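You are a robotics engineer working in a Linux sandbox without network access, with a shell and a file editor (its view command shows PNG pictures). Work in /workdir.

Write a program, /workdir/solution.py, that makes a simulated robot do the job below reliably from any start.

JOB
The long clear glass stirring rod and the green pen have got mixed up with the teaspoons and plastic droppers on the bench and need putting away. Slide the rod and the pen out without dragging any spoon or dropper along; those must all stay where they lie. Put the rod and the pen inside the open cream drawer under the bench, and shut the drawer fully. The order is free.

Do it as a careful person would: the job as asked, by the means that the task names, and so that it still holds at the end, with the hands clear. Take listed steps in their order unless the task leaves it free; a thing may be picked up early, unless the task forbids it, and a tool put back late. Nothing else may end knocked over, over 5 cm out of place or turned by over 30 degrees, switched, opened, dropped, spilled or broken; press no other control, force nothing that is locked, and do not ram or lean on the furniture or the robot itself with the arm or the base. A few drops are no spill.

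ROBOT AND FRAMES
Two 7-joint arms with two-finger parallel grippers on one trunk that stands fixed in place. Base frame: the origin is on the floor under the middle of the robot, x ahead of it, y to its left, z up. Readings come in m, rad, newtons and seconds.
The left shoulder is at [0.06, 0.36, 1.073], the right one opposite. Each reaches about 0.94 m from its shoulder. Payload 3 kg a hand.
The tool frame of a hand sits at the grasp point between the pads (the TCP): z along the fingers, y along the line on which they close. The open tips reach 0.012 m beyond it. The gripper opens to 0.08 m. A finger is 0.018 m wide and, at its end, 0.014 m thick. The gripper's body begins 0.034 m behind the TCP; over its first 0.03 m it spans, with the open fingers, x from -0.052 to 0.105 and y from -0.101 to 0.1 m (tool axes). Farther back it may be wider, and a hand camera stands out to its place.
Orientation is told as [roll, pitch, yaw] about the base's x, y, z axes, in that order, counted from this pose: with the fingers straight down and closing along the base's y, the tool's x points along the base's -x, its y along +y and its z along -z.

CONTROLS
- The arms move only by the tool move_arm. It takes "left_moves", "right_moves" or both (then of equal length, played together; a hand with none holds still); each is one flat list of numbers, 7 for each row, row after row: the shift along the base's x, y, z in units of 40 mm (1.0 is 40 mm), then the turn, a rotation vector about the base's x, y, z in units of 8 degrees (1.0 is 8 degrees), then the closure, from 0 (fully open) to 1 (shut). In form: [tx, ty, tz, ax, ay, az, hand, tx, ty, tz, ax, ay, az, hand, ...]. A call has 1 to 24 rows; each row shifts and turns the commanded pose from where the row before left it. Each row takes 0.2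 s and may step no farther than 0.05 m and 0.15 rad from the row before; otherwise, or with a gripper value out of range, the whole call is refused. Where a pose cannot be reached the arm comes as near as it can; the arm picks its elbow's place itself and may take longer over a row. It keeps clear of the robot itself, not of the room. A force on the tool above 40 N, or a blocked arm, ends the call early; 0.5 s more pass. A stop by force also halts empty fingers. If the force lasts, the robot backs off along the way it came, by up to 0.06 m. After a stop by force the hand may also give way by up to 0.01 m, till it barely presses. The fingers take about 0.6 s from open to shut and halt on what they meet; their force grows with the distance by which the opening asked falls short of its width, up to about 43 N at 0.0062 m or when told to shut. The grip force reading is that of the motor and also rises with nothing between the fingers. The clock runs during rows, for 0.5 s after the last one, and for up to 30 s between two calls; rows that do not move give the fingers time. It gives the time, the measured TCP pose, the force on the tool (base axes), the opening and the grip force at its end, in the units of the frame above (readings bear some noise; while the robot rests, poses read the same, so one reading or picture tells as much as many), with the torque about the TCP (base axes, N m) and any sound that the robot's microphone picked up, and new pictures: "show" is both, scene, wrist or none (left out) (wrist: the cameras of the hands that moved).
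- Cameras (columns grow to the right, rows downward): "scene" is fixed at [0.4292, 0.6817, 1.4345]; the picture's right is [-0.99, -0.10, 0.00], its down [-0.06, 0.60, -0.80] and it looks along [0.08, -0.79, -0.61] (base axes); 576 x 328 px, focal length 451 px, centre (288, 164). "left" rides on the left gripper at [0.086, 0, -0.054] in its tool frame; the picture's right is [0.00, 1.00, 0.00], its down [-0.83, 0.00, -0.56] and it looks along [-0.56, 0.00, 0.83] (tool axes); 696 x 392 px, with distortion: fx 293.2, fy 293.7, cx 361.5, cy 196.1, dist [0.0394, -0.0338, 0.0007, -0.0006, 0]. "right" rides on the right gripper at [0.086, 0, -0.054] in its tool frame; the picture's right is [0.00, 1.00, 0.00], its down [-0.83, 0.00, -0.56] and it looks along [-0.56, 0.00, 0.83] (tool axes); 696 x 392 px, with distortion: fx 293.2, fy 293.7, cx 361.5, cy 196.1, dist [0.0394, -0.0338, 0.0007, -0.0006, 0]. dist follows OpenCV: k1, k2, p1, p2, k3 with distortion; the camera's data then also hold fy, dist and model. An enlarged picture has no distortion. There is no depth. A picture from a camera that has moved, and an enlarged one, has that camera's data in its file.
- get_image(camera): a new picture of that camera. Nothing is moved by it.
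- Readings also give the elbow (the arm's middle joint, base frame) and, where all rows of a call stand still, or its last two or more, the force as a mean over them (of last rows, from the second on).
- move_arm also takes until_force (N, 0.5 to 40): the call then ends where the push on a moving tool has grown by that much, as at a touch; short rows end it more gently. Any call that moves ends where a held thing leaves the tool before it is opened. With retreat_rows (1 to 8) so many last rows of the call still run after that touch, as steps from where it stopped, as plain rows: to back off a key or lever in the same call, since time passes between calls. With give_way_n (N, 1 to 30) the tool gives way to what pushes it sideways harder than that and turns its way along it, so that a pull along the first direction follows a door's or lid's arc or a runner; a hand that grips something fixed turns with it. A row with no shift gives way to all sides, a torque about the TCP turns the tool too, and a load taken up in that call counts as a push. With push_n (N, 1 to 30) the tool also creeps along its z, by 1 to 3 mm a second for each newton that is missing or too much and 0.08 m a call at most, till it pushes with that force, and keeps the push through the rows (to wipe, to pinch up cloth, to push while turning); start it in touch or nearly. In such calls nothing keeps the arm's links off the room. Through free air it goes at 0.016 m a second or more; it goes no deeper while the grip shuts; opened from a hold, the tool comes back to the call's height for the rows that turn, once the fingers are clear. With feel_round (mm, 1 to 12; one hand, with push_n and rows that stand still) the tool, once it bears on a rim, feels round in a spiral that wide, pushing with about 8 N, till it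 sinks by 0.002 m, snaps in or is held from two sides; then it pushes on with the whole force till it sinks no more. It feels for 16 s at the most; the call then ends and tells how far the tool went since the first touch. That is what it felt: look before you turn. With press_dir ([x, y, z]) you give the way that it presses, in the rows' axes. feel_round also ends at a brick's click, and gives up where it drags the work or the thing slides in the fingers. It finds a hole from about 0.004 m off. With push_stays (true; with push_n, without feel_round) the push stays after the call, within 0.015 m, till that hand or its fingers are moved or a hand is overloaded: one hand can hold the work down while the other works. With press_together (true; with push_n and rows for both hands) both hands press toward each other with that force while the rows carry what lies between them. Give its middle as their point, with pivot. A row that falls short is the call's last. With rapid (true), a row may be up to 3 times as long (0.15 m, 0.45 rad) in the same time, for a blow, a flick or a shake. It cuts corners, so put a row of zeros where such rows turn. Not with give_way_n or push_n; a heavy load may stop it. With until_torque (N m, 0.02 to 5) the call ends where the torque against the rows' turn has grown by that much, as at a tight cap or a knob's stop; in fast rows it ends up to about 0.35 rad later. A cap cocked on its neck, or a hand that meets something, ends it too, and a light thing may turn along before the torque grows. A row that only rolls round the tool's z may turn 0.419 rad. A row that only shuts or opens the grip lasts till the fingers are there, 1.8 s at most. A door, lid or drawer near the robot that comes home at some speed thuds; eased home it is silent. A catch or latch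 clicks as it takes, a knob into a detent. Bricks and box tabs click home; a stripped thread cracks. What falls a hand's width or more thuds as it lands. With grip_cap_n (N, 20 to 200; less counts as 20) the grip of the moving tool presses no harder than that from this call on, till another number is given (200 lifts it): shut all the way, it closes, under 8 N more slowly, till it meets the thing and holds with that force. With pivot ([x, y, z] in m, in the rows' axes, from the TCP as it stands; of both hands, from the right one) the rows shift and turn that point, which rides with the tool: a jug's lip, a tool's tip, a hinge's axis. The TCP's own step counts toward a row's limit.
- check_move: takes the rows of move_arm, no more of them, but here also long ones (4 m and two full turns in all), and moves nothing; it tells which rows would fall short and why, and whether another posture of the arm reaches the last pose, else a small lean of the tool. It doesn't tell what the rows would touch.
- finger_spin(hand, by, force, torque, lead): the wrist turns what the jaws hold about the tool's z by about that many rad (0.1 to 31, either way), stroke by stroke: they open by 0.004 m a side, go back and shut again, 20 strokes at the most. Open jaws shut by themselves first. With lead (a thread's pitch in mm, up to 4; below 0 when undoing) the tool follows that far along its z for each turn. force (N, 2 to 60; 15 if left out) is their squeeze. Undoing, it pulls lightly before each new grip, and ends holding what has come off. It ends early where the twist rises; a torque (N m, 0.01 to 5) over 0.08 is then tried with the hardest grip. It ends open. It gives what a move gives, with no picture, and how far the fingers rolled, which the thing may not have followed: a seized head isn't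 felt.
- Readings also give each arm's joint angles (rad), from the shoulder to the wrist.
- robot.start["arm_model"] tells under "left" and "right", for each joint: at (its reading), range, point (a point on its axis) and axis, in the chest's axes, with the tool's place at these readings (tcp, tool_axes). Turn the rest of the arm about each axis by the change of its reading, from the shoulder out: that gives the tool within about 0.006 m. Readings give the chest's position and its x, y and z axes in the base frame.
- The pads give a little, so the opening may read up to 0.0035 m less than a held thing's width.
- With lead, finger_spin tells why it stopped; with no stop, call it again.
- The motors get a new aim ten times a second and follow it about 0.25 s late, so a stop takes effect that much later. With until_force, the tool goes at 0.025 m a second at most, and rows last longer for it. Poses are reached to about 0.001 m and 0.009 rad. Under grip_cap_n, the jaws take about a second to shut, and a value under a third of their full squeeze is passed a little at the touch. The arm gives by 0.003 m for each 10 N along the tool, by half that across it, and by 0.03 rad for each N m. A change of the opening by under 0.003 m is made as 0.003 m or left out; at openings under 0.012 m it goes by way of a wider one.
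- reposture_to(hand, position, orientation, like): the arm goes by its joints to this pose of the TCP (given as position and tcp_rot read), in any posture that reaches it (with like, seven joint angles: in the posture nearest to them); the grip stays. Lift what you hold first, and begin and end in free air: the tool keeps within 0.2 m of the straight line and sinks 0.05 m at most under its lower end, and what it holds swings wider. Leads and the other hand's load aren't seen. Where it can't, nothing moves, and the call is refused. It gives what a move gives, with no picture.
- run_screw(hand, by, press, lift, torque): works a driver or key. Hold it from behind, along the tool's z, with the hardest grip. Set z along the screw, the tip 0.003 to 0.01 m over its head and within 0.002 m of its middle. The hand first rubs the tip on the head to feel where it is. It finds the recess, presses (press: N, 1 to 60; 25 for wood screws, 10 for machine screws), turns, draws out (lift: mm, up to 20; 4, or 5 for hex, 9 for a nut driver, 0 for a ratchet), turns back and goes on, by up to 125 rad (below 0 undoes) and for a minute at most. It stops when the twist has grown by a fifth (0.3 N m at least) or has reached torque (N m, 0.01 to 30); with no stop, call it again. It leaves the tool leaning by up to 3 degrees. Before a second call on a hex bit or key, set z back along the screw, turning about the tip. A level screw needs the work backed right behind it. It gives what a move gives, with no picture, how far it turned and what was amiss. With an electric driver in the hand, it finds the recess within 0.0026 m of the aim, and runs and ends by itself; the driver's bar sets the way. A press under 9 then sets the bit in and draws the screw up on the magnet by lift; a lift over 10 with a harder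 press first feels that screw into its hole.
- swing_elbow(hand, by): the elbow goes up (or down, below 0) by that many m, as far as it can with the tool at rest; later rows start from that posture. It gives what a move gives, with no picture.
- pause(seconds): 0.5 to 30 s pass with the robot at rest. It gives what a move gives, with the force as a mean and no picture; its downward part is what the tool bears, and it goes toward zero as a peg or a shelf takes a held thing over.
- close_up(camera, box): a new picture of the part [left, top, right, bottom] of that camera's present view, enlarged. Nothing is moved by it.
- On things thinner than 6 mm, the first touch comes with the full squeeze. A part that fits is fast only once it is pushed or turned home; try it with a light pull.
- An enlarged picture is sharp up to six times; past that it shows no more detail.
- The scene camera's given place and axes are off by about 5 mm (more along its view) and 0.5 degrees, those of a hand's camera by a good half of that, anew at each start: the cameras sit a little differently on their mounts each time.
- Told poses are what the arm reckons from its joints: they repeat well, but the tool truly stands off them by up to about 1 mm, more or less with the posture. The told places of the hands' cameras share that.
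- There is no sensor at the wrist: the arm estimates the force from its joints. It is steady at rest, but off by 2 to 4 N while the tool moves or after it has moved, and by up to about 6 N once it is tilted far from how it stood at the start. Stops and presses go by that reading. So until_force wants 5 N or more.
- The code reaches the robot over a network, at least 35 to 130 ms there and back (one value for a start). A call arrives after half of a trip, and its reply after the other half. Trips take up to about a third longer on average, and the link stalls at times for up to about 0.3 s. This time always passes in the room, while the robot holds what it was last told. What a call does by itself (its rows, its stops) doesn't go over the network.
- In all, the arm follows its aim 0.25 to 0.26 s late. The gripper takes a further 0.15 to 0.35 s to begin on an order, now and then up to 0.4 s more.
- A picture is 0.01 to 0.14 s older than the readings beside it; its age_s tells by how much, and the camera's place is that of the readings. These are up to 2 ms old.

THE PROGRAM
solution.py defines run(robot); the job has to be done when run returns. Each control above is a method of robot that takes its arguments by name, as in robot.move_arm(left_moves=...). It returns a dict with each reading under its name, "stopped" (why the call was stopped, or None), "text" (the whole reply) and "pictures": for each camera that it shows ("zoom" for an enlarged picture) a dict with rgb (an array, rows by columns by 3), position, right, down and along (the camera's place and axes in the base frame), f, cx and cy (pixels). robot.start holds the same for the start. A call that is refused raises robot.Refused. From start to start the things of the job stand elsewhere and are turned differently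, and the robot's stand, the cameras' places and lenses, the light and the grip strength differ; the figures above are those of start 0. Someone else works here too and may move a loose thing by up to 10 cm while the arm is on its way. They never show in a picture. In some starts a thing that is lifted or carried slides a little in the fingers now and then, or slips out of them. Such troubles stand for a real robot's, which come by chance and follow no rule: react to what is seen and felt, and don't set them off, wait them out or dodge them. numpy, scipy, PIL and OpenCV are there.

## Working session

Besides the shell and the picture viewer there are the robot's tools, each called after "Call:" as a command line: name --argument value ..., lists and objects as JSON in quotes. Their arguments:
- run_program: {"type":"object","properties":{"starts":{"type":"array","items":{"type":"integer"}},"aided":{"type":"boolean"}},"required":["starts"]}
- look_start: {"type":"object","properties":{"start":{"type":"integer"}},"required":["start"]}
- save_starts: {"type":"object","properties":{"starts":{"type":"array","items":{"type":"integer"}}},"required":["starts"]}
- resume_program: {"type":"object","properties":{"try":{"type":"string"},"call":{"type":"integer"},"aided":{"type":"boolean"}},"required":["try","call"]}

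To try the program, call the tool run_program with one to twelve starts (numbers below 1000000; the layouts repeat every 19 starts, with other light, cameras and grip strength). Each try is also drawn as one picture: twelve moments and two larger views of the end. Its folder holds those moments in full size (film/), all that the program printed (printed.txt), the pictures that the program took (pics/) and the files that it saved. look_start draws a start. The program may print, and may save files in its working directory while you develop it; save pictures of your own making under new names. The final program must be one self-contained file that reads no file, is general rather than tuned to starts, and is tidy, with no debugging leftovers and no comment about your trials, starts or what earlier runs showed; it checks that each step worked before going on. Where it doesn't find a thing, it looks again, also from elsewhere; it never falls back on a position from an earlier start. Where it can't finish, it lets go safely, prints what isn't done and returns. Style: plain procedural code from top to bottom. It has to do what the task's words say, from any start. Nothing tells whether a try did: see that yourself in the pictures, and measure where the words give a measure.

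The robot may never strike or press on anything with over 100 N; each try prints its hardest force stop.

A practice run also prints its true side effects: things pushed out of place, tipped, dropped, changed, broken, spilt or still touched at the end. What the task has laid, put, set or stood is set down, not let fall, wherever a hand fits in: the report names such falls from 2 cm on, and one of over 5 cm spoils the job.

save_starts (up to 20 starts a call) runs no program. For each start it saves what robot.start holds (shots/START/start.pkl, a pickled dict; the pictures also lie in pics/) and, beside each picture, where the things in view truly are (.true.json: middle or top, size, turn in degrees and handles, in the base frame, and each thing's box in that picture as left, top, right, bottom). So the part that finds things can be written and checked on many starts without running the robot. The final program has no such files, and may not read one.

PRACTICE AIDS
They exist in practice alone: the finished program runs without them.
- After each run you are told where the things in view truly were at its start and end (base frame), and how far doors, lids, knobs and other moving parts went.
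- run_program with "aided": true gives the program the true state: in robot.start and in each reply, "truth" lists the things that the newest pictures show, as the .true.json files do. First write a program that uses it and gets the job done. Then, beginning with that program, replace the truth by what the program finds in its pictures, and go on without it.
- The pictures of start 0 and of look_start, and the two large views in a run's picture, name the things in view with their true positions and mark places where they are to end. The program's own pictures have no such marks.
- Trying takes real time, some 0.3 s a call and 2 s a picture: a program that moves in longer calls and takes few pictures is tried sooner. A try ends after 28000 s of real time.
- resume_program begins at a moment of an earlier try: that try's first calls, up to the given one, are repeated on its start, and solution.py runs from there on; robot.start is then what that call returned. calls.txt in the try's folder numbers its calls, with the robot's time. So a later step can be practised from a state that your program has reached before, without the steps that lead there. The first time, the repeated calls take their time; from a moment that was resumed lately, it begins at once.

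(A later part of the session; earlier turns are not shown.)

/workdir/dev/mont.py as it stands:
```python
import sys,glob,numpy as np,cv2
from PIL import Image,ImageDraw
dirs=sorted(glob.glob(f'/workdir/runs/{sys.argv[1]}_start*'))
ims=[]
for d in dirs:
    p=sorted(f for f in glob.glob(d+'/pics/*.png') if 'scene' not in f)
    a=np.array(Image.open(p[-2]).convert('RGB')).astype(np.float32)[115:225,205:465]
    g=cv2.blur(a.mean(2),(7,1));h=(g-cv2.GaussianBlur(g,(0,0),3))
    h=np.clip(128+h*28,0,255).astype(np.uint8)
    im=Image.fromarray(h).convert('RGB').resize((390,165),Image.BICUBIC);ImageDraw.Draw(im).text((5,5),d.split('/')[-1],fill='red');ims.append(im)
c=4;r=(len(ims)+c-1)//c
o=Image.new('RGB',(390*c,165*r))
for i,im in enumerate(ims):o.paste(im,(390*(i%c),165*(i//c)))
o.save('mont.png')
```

Call:
run_program --starts '[310,311,312,313,314,315,316,317,318]'

```text
start 310: the program ran to its end; ended at 149 s after 83 calls; force stops 0; side effects: none; picture: runs/030_start310/film.png
truly, at the start (base frame, m): stirring rod middle [0.62, -0.1, 0.803], turned -90.0 degrees; valves drawer middle [0.51, -0.17, 0.622], slid to 0.25 (shut 0.0, open 0.38); pen middle [0.62, 0.15, 0.805], turned -90.0 degrees; teaspoon middle [0.67, 0.01, 0.807], turned -80.0 degrees; dropper middle [0.775, -0.164, 0.807], turned 14.0 degrees; teaspoon middle [0.625, -0.32, 0.807], turned 70.0 degrees; dropper middle [0.67, 0.18, 0.807], turned -100.0 degrees; left instrument stand flow dial middle [0.72, -0.072, 0.86], turned to 0.0 degrees (shut 0.0, open 240.0); teaspoon middle [0.625, 0.31, 0.807], turned -70.0 degrees; bottle cap middle [0.74, -0.696, 0.963], turned -90.0 degrees
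truly, at the end (base frame, m): valves drawer middle [0.76, -0.17, 0.622], slid to 0.0 (shut 0.0, open 0.38); teaspoon middle [0.67, 0.01, 0.807], turned -80.0 degrees; dropper middle [0.775, -0.164, 0.807], turned 14.0 degrees; teaspoon middle [0.625, -0.32, 0.807], turned 70.0 degrees; left instrument stand flow dial middle [0.72, -0.072, 0.86], turned to 0.0 degrees (shut 0.0, open 240.0); left instrument stand range dial middle [0.74, -0.072, 1.174], turned to 0.0 degrees (shut 0.0, open 240.0); left instrument stand zero dial middle [0.74, -0.017, 1.174], turned to 120.0 degrees (shut 0.0, open 240.0)
truly, parts that move: valves drawer slides from 0 (shut) to 380 (open) mm: 250 at the start, -0 to 306.5 on the way, 0 at the end; left instrument stand flow dial turns from 0 (shut) to 240 (open) degrees: 0 at the start, 0 to 0 on the way, 0 at the end; eluents cupboard door turns from 0 (shut) to 100 (open) degrees: 0 at the start, 0 to 0 on the way, 0 at the end; left instrument stand range dial turns from 0 (shut) to 240 (open) degrees: 0 at the start, 0 to 0 on the way, 0 at the end; left instrument stand zero dial turns from 0 (shut) to 240 (open) degrees: 120 at the start, 120 to 120 on the way, 120 at the end
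The rod and the pen are in the drawer, and the drawer is shut.

start 311: the program ran to its end; ended at 158 s after 87 calls; force stops 0; side effects: none; picture: runs/030_start311/film.png
truly, at the start (base frame, m): stirring rod middle [0.676, -0.074, 0.803], turned -92.0 degrees; valves drawer middle [0.61, -0.17, 0.622], slid to 0.25 (shut 0.0, open 0.38); pen middle [0.691, 0.144, 0.805], turned -94.0 degrees; teaspoon middle [0.729, -0.092, 0.807], turned -79.0 degrees; dropper middle [0.945, -0.335, 0.807], turned 51.0 degrees; dropper middle [0.77, 0.178, 0.807], turned -100.0 degrees; teaspoon middle [0.725, 0.308, 0.807], turned -70.0 degrees; left instrument stand zero dial middle [0.84, -0.017, 1.174], turned to 120.0 degrees (shut 0.0, open 240.0); teaspoon middle [0.725, -0.322, 0.807], turned 70.0 degrees; left instrument stand range dial middle [0.84, -0.072, 1.174], turned to 0.0 degrees (shut 0.0, open 240.0); left instrument stand flow dial middle [0.82, -0.072, 0.86], turned to 0.0 degrees (shut 0.0, open 240.0)
truly, at the end (base frame, m): stirring rod middle [0.848, -0.171, 0.587], turned -90.0 degrees; valves drawer middle [0.86, -0.17, 0.622], slid to 0.0 (shut 0.0, open 0.38); pen middle [0.88, -0.117, 0.587], turned -88.0 degrees; teaspoon middle [0.729, -0.092, 0.807], turned -79.0 degrees; dropper middle [0.945, -0.335, 0.807], turned 51.0 degrees; teaspoon middle [0.725, -0.322, 0.807], turned 70.0 degrees; left instrument stand flow dial middle [0.82, -0.072, 0.86], turned to 0.0 degrees (shut 0.0, open 240.0); left instrument stand range dial middle [0.84, -0.072, 1.174], turned to 0.0 degrees (shut 0.0, open 240.0); left instrument stand zero dial middle [0.84, -0.017, 1.174], turned to 120.0 degrees (shut 0.0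, open 240.0)
truly, parts that move: valves drawer slides from 0 (shut) to 380 (open) mm: 250 at the start, -0 to 306.2 on the way, 0 at the end; left instrument stand zero dial turns from 0 (shut) to 240 (open) degrees: 120 at the start, 120 to 120 on the way, 120 at the end; left instrument stand range dial turns from 0 (shut) to 240 (open) degrees: 0 at the start, 0 to 0 on the way, 0 at the end; left instrument stand flow dial turns from 0 (shut) to 240 (open) degrees: 0 at the start, 0 to 0 on the way, 0 at the end
The rod and the pen are in the drawer, and the drawer is shut.

start 312: the program ran to its end; ended at 161 s after 93 calls; force stops 0; side effects: none; picture: runs/030_start312/film.png
truly, at the start (base frame, m): stirring rod middle [0.67, -0.024, 0.803], turned -90.0 degrees; valves drawer middle [0.56, -0.17, 0.622], slid to 0.25 (shut 0.0, open 0.38); pen middle [0.639, 0.172, 0.805], turned 85.0 degrees; teaspoon middle [0.717, 0.037, 0.807], turned 86.0 degrees; dropper middle [0.81, -0.209, 0.807], turned 60.0 degrees; left instrument stand flow dial middle [0.77, -0.072, 0.86], turned to 0.0 degrees (shut 0.0, open 240.0); dropper middle [0.72, 0.256, 0.807], turned -100.0 degrees; teaspoon middle [0.675, -0.244, 0.807], turned 70.0 degrees; teaspoon middle [0.675, 0.386, 0.807], turned -70.0 degrees
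truly, at the end (base frame, m): valves drawer middle [0.81, -0.17, 0.622], slid to 0.0 (shut 0.0, open 0.38); teaspoon middle [0.717, 0.037, 0.807], turned 86.0 degrees; dropper middle [0.81, -0.209, 0.807], turned 60.0 degrees; teaspoon middle [0.675, -0.244, 0.807], turned 70.0 degrees; left instrument stand flow dial middle [0.77, -0.072, 0.86], turned to 0.0 degrees (shut 0.0, open 240.0)
truly, parts that move: valves drawer slides from 0 (shut) to 380 (open) mm: 250 at the start, -0 to 304.1 on the way, 0 at the end; left instrument stand flow dial turns from 0 (shut) to 240 (open) degrees: 0 at the start, 0 to 0 on the way, 0 at the end
Setback: the pen no longer lies where it was seen.
The rod and the pen are in the drawer, and the drawer is shut.

start 313: the program ran to its end; ended at 146 s after 84 calls; force stops 0; side effects: none; picture: runs/030_start313/film.png
truly, at the start (base frame, m): stirring rod middle [0.72, -0.082, 0.803], turned -90.0 degrees; valves drawer middle [0.61, -0.17, 0.622], slid to 0.25 (shut 0.0, open 0.38); pen middle [0.688, 0.164, 0.805], turned -91.0 degrees; teaspoon middle [0.792, 0.011, 0.807], turned -116.0 degrees; dropper middle [0.911, -0.336, 0.807], turned -43.0 degrees; teaspoon middle [0.725, -0.302, 0.807], turned 70.0 degrees; teaspoon middle [0.725, 0.328, 0.807], turned -70.0 degrees; dropper middle [0.77, 0.198, 0.807], turned -100.0 degrees; left instrument stand flow dial middle [0.82, -0.072, 0.86], turned to 0.0 degrees (shut 0.0, open 240.0)
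truly, at the end (base frame, m): stirring rod middle [0.846, -0.147, 0.587], turned -90.0 degrees; valves drawer middle [0.86, -0.17, 0.622], slid to 0.0 (shut 0.0, open 0.38); pen middle [0.878, -0.117, 0.588], turned -90.0 degrees; teaspoon middle [0.792, 0.011, 0.807], turned -116.0 degrees; dropper middle [0.911, -0.336, 0.807], turned -43.0 degrees; teaspoon middle [0.725, -0.302, 0.807], turned 70.0 degrees; left instrument stand flow dial middle [0.82, -0.072, 0.86], turned to 0.0 degrees (shut 0.0, open 240.0); left instrument stand range dial middle [0.84, -0.072, 1.174], turned to 0.0 degrees (shut 0.0, open 240.0); left instrument stand zero dial middle [0.84, -0.017, 1.174], turned to 120.0 degrees (shut 0.0, open 240.0)
truly, parts that move: valves drawer slides from 0 (shut) to 380 (open) mm: 250 at the start, 0 to 307.9 on the way, 0 at the end; left instrument stand flow dial turns from 0 (shut) to 240 (open) degrees: 0 at the start, 0 to 0 on the way, 0 at the end; eluents cupboard door turns from 0 (shut) to 100 (open) degrees: 0 at the start, 0 to 0 on the way, 0 at the end; left instrument stand range dial turns from 0 (shut) to 240 (open) degrees: 0 at the start, 0 to 0 on the way, 0 at the end; left instrument stand zero dial turns from 0 (shut) to 240 (open) degrees: 120 at the start, 120 to 120 on the way, 120 at the end
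The rod and the pen are in the drawer, and the drawer is shut.

start 314: the program ran to its end; ended at 148 s after 83 calls; force stops 0; side effects: none; picture: runs/030_start314/film.png
truly, at the start (base frame, m): stirring rod middle [0.67, 0.006, 0.803], turned -86.0 degrees; valves drawer middle [0.56, -0.12, 0.622], slid to 0.25 (shut 0.0, open 0.38); pen middle [0.67, 0.22, 0.805], turned -90.0 degrees; teaspoon middle [0.72, 0.08, 0.807], turned -80.0 degrees; dropper middle [0.854, -0.076, 0.807], turned -7.0 degrees; teaspoon middle [0.675, -0.25, 0.807], turned 70.0 degrees; teaspoon middle [0.675, 0.38, 0.807], turned -70.0 degrees; dropper middle [0.72, 0.25, 0.807], turned -100.0 degrees; left instrument stand range dial middle [0.79, -0.022, 1.174], turned to 0.0 degrees (shut 0.0, open 240.0); left instrument stand zero dial middle [0.79, 0.033, 1.174], turned to 120.0 degrees (shut 0.0, open 240.0); left instrument stand flow dial middle [0.77, -0.022, 0.86], turned to 0.0 degrees (shut 0.0, open 240.0); bottle cap middle [0.79, -0.646, 0.963], turned -90.0 degrees
truly, at the end (base frame, m): valves drawer middle [0.81, -0.12, 0.622], slid to 0.0 (shut 0.0, open 0.38); teaspoon middle [0.72, 0.08, 0.807], turned -80.0 degrees; dropper middle [0.854, -0.076, 0.807], turned -7.0 degrees; teaspoon middle [0.675, -0.25, 0.807], turned 70.0 degrees; left instrument stand flow dial middle [0.77, -0.022, 0.86], turned to 0.0 degrees (shut 0.0, open 240.0); left instrument stand range dial middle [0.79, -0.022, 1.174], turned to 0.0 degrees (shut 0.0, open 240.0); left instrument stand zero dial middle [0.79, 0.033, 1.174], turned to 120.0 degrees (shut 0.0, open 240.0)
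truly, parts that move: valves drawer slides from 0 (shut) to 380 (open) mm: 250 at the start, -0 to 305.3 on the way, 0 at the end; left instrument stand range dial turns from 0 (shut) to 240 (open) degrees: 0 at the start, 0 to 0 on the way, 0 at the end; left instrument stand zero dial turns from 0 (shut) to 240 (open) degrees: 120 at the start, 120 to 120 on the way, 120 at the end; left instrument stand flow dial turns from 0 (shut) to 240 (open) degrees: 0 at the start, 0 to 0 on the way, 0 at the end; eluents cupboard door turns from 0 (shut) to 100 (open) degrees: 0 at the start, 0 to 0 on the way, 0 at the end
The rod and the pen are in the drawer, and the drawer is shut.

start 315: the program ran to its end; ended at 158 s after 85 calls; force stops 0; side effects: none; picture: runs/030_start315/film.png
truly, at the start (base frame, m): stirring rod middle [0.67, -0.045, 0.803], turned -90.0 degrees; valves drawer middle [0.56, -0.22, 0.622], slid to 0.25 (shut 0.0, open 0.38); pen middle [0.67, 0.205, 0.805], turned -90.0 degrees; teaspoon middle [0.753, 0.061, 0.807], turned -97.0 degrees; dropper middle [0.802, -0.291, 0.807], turned -160.0 degrees; dropper middle [0.72, 0.235, 0.807], turned -100.0 degrees; teaspoon middle [0.675, 0.365, 0.807], turned -70.0 degrees; left instrument stand flow dial middle [0.77, -0.122, 0.86], turned to 0.0 degrees (shut 0.0, open 240.0); teaspoon middle [0.675, -0.265, 0.807], turned 70.0 degrees; bottle cap middle [0.79, -0.746, 0.963], turned -90.0 degrees
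truly, at the end (base frame, m): valves drawer middle [0.81, -0.22, 0.622], slid to 0.0 (shut 0.0, open 0.38); teaspoon middle [0.753, 0.061, 0.807], turned -97.0 degrees; dropper middle [0.802, -0.291, 0.807], turned -160.0 degrees; teaspoon middle [0.675, -0.265, 0.807], turned 70.0 degrees; left instrument stand flow dial middle [0.77, -0.122, 0.86], turned to 0.0 degrees (shut 0.0, open 240.0); left instrument stand range dial middle [0.79, -0.122, 1.174], turned to 0.0 degrees (shut 0.0, open 240.0); left instrument stand zero dial middle [0.79, -0.067, 1.174], turned to 120.0 degrees (shut 0.0, open 240.0)
truly, parts that move: valves drawer slides from 0 (shut) to 380 (open) mm: 250 at the start, -0 to 302.3 on the way, 0 at the end; left instrument stand flow dial turns from 0 (shut) to 240 (open) degrees: 0 at the start, 0 to 0 on the way, 0 at the end; eluents cupboard door turns from 0 (shut) to 100 (open) degrees: 0 at the start, 0 to 0 on the way, 0 at the end; left instrument stand range dial turns from 0 (shut) to 240 (open) degrees: 0 at the start, 0 to 0 on the way, 0 at the end; left instrument stand zero dial turns from 0 (shut) to 240 (open) degrees: 120 at the start, 120 to 120 on the way, 120 at the end
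The rod and the pen are in the drawer, and the drawer is shut.

start 316: the program ran to its end; ended at 148 s after 84 calls; force stops 0; side effects: none; picture: runs/030_start316/film.png
truly, at the start (base frame, m): stirring rod middle [0.72, -0.064, 0.803], turned -90.0 degrees; valves drawer middle [0.61, -0.17, 0.622], slid to 0.25 (shut 0.0, open 0.38); pen middle [0.711, 0.175, 0.805], turned 80.0 degrees; teaspoon middle [0.77, 0.046, 0.807], turned -80.0 degrees; dropper middle [0.884, -0.258, 0.807], turned -116.0 degrees; dropper middle [0.77, 0.216, 0.807], turned -100.0 degrees; left instrument stand zero dial middle [0.84, -0.017, 1.174], turned to 120.0 degrees (shut 0.0, open 240.0); teaspoon middle [0.725, -0.284, 0.807], turned 70.0 degrees; left instrument stand flow dial middle [0.82, -0.072, 0.86], turned to 0.0 degrees (shut 0.0, open 240.0); teaspoon middle [0.725, 0.346, 0.807], turned -70.0 degrees; left instrument stand range dial middle [0.84, -0.072, 1.174], turned to 0.0 degrees (shut 0.0, open 240.0)
truly, at the end (base frame, m): stirring rod middle [0.847, -0.146, 0.587], turned -90.0 degrees; valves drawer middle [0.86, -0.17, 0.622], slid to 0.0 (shut 0.0, open 0.38); pen middle [0.881, -0.126, 0.588], turned 90.0 degrees; teaspoon middle [0.77, 0.046, 0.807], turned -80.0 degrees; dropper middle [0.884, -0.258, 0.807], turned -116.0 degrees; teaspoon middle [0.725, -0.284, 0.807], turned 70.0 degrees; left instrument stand flow dial middle [0.82, -0.072, 0.86], turned to 0.0 degrees (shut 0.0, open 240.0); left instrument stand range dial middle [0.84, -0.072, 1.174], turned to 0.0 degrees (shut 0.0, open 240.0); left instrument stand zero dial middle [0.84, -0.017, 1.174], turned to 120.0 degrees (shut 0.0,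 open 240.0)
truly, parts that move: valves drawer slides from 0 (shut) to 380 (open) mm: 250 at the start, -0 to 304 on the way, 0 at the end; left instrument stand zero dial turns from 0 (shut) to 240 (open) degrees: 120 at the start, 120 to 120 on the way, 120 at the end; left instrument stand flow dial turns from 0 (shut) to 240 (open) degrees: 0 at the start, 0 to 0 on the way, 0 at the end; left instrument stand range dial turns from 0 (shut) to 240 (open) degrees: 0 at the start, 0 to 0 on the way, 0 at the end
The rod and the pen are in the drawer, and the drawer is shut.

start 317: the program ran to its end; ended at 163 s after 93 calls; force stops 0; side effects: none; picture: runs/030_start317/film.png
truly, at the start (base frame, m): stirring rod middle [0.677, 0.2, 0.803], turned -45.0 degrees; valves drawer middle [0.693, 0.028, 0.622], slid to 0.25 (shut 0.0, open 0.38); pen middle [0.5, 0.377, 0.805], turned -45.0 degrees; teaspoon middle [0.666, 0.311, 0.807], turned -41.0 degrees; dropper middle [0.818, 0.216, 0.807], turned -149.0 degrees; dropper middle [0.514, 0.433, 0.807], turned -55.0 degrees; teaspoon middle [0.39, 0.494, 0.807], turned -25.0 degrees; left instrument stand zero dial middle [0.747, 0.299, 1.174], turned to 120.0 degrees (shut 0.0, open 240.0); left instrument stand range dial middle [0.786, 0.26, 1.174], turned to 0.0 degrees (shut 0.0, open 240.0); left instrument stand flow dial middle [0.772, 0.246, 0.86], turned to 0.0 degrees (shut 0.0, open 240.0)
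truly, at the end (base frame, m): valves drawer middle [0.87, 0.205, 0.622], slid to 0.0 (shut 0.0, open 0.38); teaspoon middle [0.666, 0.311, 0.807], turned -41.0 degrees; dropper middle [0.818, 0.216, 0.807], turned -149.0 degrees; teaspoon middle [0.836, 0.048, 0.807], turned 115.0 degrees; left instrument stand flow dial middle [0.772, 0.246, 0.86], turned to 0.0 degrees (shut 0.0, open 240.0); left instrument stand range dial middle [0.786, 0.26, 1.174], turned to 0.0 degrees (shut 0.0, open 240.0); left instrument stand zero dial middle [0.747, 0.299, 1.174], turned to 120.0 degrees (shut 0.0, open 240.0)
truly, parts that move: valves drawer slides from 0 (shut) to 380 (open) mm: 250 at the start, -0 to 301.7 on the way, 0 at the end; left instrument stand zero dial turns from 0 (shut) to 240 (open) degrees: 120 at the start, 120 to 120 on the way, 120 at the end; left instrument stand range dial turns from 0 (shut) to 240 (open) degrees: 0 at the start, 0 to 0 on the way, 0 at the end; left instrument stand flow dial turns from 0 (shut) to 240 (open) degrees: 0 at the start, 0 to 0 on the way, 0 at the end; eluents cupboard door turns from 0 (shut) to 100 (open) degrees: 0 at the start, 0 to 0 on the way, 0 at the end
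Setback: the pen no longer lies where it was seen.
The rod and the pen are in the drawer, and the drawer is shut.

start 318: the program ran to its end; ended at 147 s after 83 calls; force stops 0; side effects: none; picture: runs/030_start318/film.png
truly, at the start (base frame, m): stirring rod middle [0.67, 0.023, 0.803], turned -90.0 degrees; valves drawer middle [0.56, -0.12, 0.622], slid to 0.25 (shut 0.0, open 0.38); pen middle [0.67, 0.273, 0.805], turned -90.0 degrees; teaspoon middle [0.727, 0.092, 0.807], turned -111.0 degrees; dropper middle [0.852, -0.15, 0.807], turned -155.0 degrees; dropper middle [0.72, 0.303, 0.807], turned -100.0 degrees; teaspoon middle [0.675, -0.197, 0.807], turned 70.0 degrees; teaspoon middle [0.675, 0.433, 0.807], turned -70.0 degrees; left instrument stand flow dial middle [0.77, -0.022, 0.86], turned to 0.0 degrees (shut 0.0, open 240.0); left instrument stand zero dial middle [0.79, 0.033, 1.174], turned to 120.0 degrees (shut 0.0, open 240.0); left instrument stand range dial middle [0.79, -0.022, 1.174], turned to 0.0 degrees (shut 0.0, open 240.0)
truly, at the end (base frame, m): valves drawer middle [0.81, -0.12, 0.622], slid to 0.0 (shut 0.0, open 0.38); teaspoon middle [0.727, 0.092, 0.807], turned -111.0 degrees; dropper middle [0.852, -0.15, 0.807], turned -155.0 degrees; teaspoon middle [0.675, -0.197, 0.807], turned 70.0 degrees; left instrument stand flow dial middle [0.77, -0.022, 0.86], turned to 0.0 degrees (shut 0.0, open 240.0); left instrument stand range dial middle [0.79, -0.022, 1.174], turned to 0.0 degrees (shut 0.0, open 240.0); left instrument stand zero dial middle [0.79, 0.033, 1.174], turned to 120.0 degrees (shut 0.0, open 240.0)
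truly, parts that move: valves drawer slides from 0 (shut) to 380 (open) mm: 250 at the start, -0 to 304.1 on the way, 0 at the end; left instrument stand flow dial turns from 0 (shut) to 240 (open) degrees: 0 at the start, 0 to 0 on the way, 0 at the end; left instrument stand zero dial turns from 0 (shut) to 240 (open) degrees: 120 at the start, 120 to 120 on the way, 120 at the end; left instrument stand range dial turns from 0 (shut) to 240 (open) degrees: 0 at the start, 0 to 0 on the way, 0 at the end
The rod and the pen are in the drawer, and the drawer is shut.
```

```bash
cd /workdir/dev; python3 mont.py '0[23][09]_start3*'  2>/dev/null; sed -i "s#{sys.argv\[1\]}_start\*#{sys.argv[1]}#" mont.py; python3 mont.py '0[23][09]_start3*'; cmp ../solution.py ../runs/030_start318/solution.py && cmp ../solution.py ../runs/029_start300/solution.py && echo "delivered = tested"; python3 lint.py; grep -l Setback ../runs/029_start3*/printed.txt ../runs/030_start3*/printed.txt | wc -l; cat ../runs/029_start3*/printed.txt ../runs/030_start3*/printed.txt | sort | uniq -c; grep -v "move_arm$\|check_move$\|get_image$" ../runs/029_start305/calls.txt; tail -16 ../runs/029_start305/calls.txt | tr '\n' ';'
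```

```text
delivered = tested
1238 lines
unused run
undefined []
[] []
6
      5 Setback: the pen no longer lies where it was seen.
      1 Setback: the rod no longer lies where it was seen.
     19 The rod and the pen are in the drawer, and the drawer is shut.
81 131.0 s move_arm;82 132.4 s move_arm;83 134.3 s move_arm;84 139.7 s move_arm;85 144.5 s move_arm;86 146.2 s move_arm;87 146.3 s check_move;88 147.7 s move_arm;89 149.6 s move_arm;90 155.0 s move_arm;91 155.9 s move_arm;92 159.7 s move_arm;93 161.8 s move_arm;94 161.9 s check_move;95 163.7 s move_arm;96 163.7 s get_image;
```

View /workdir/dev/mont.png

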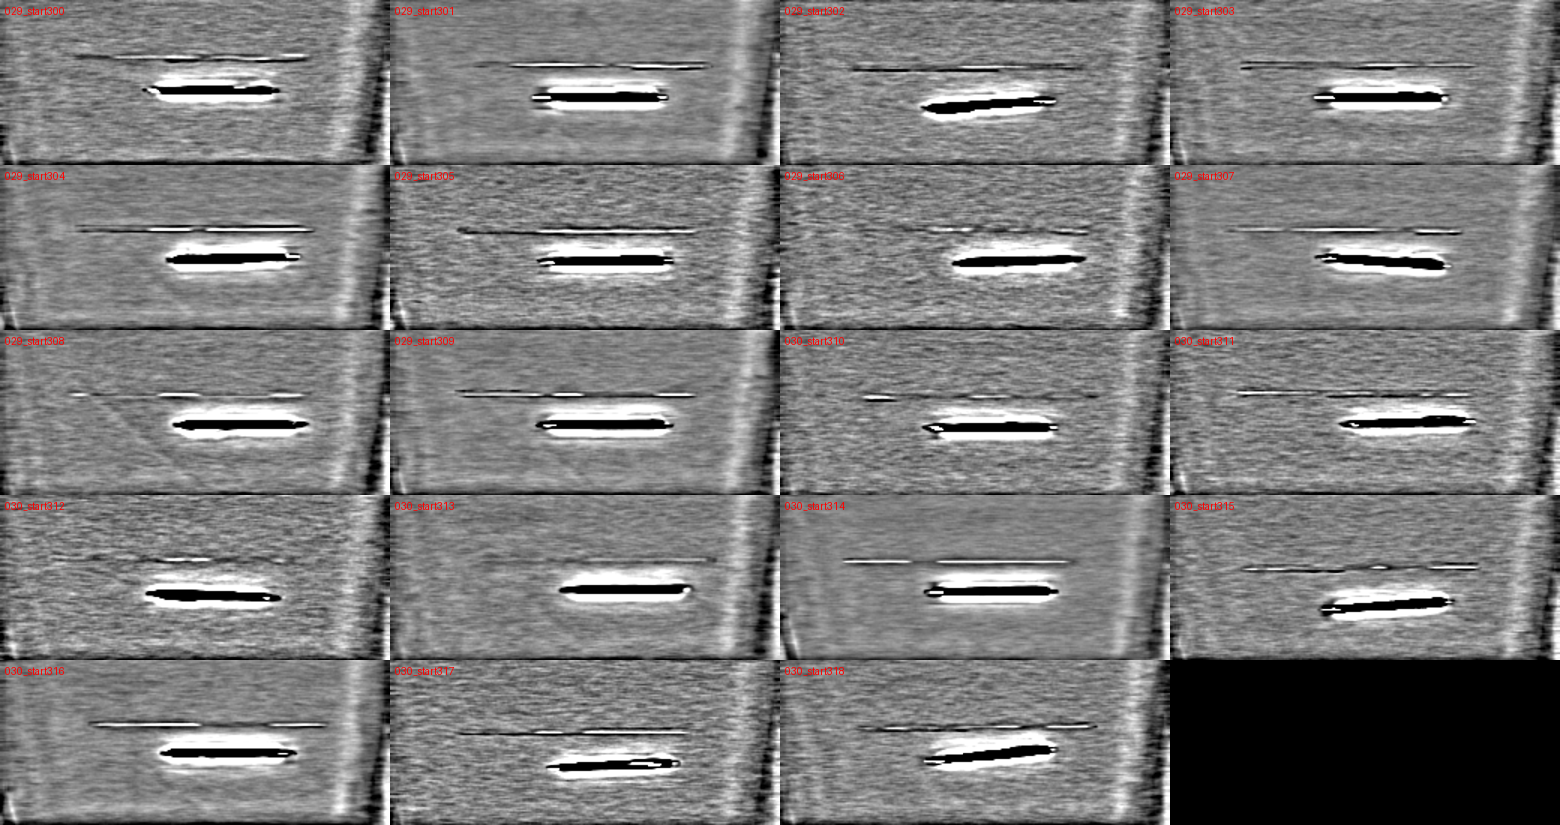

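View /workdir/runs/029_start305/film.png

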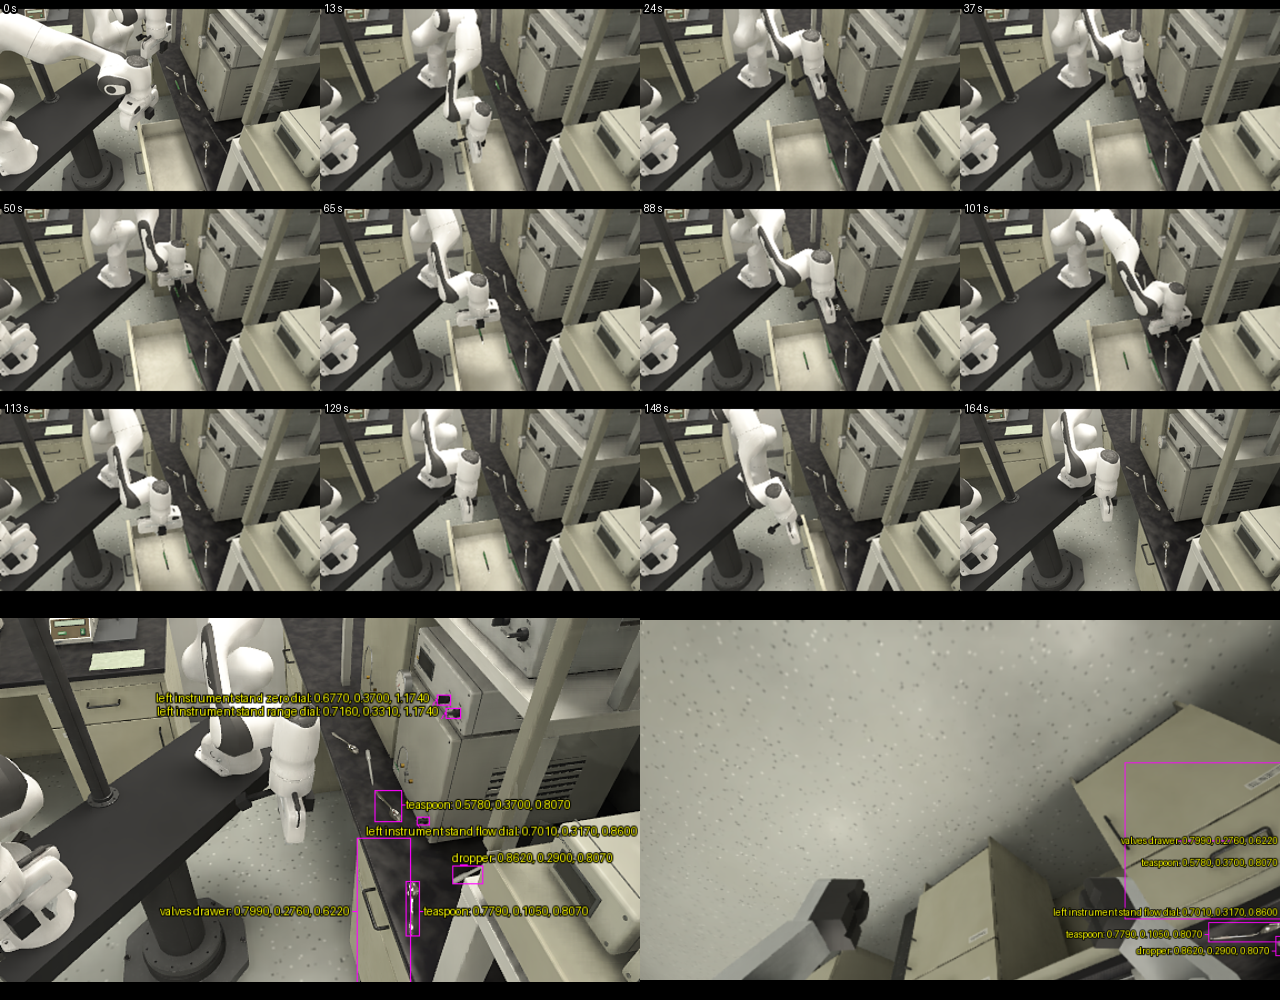

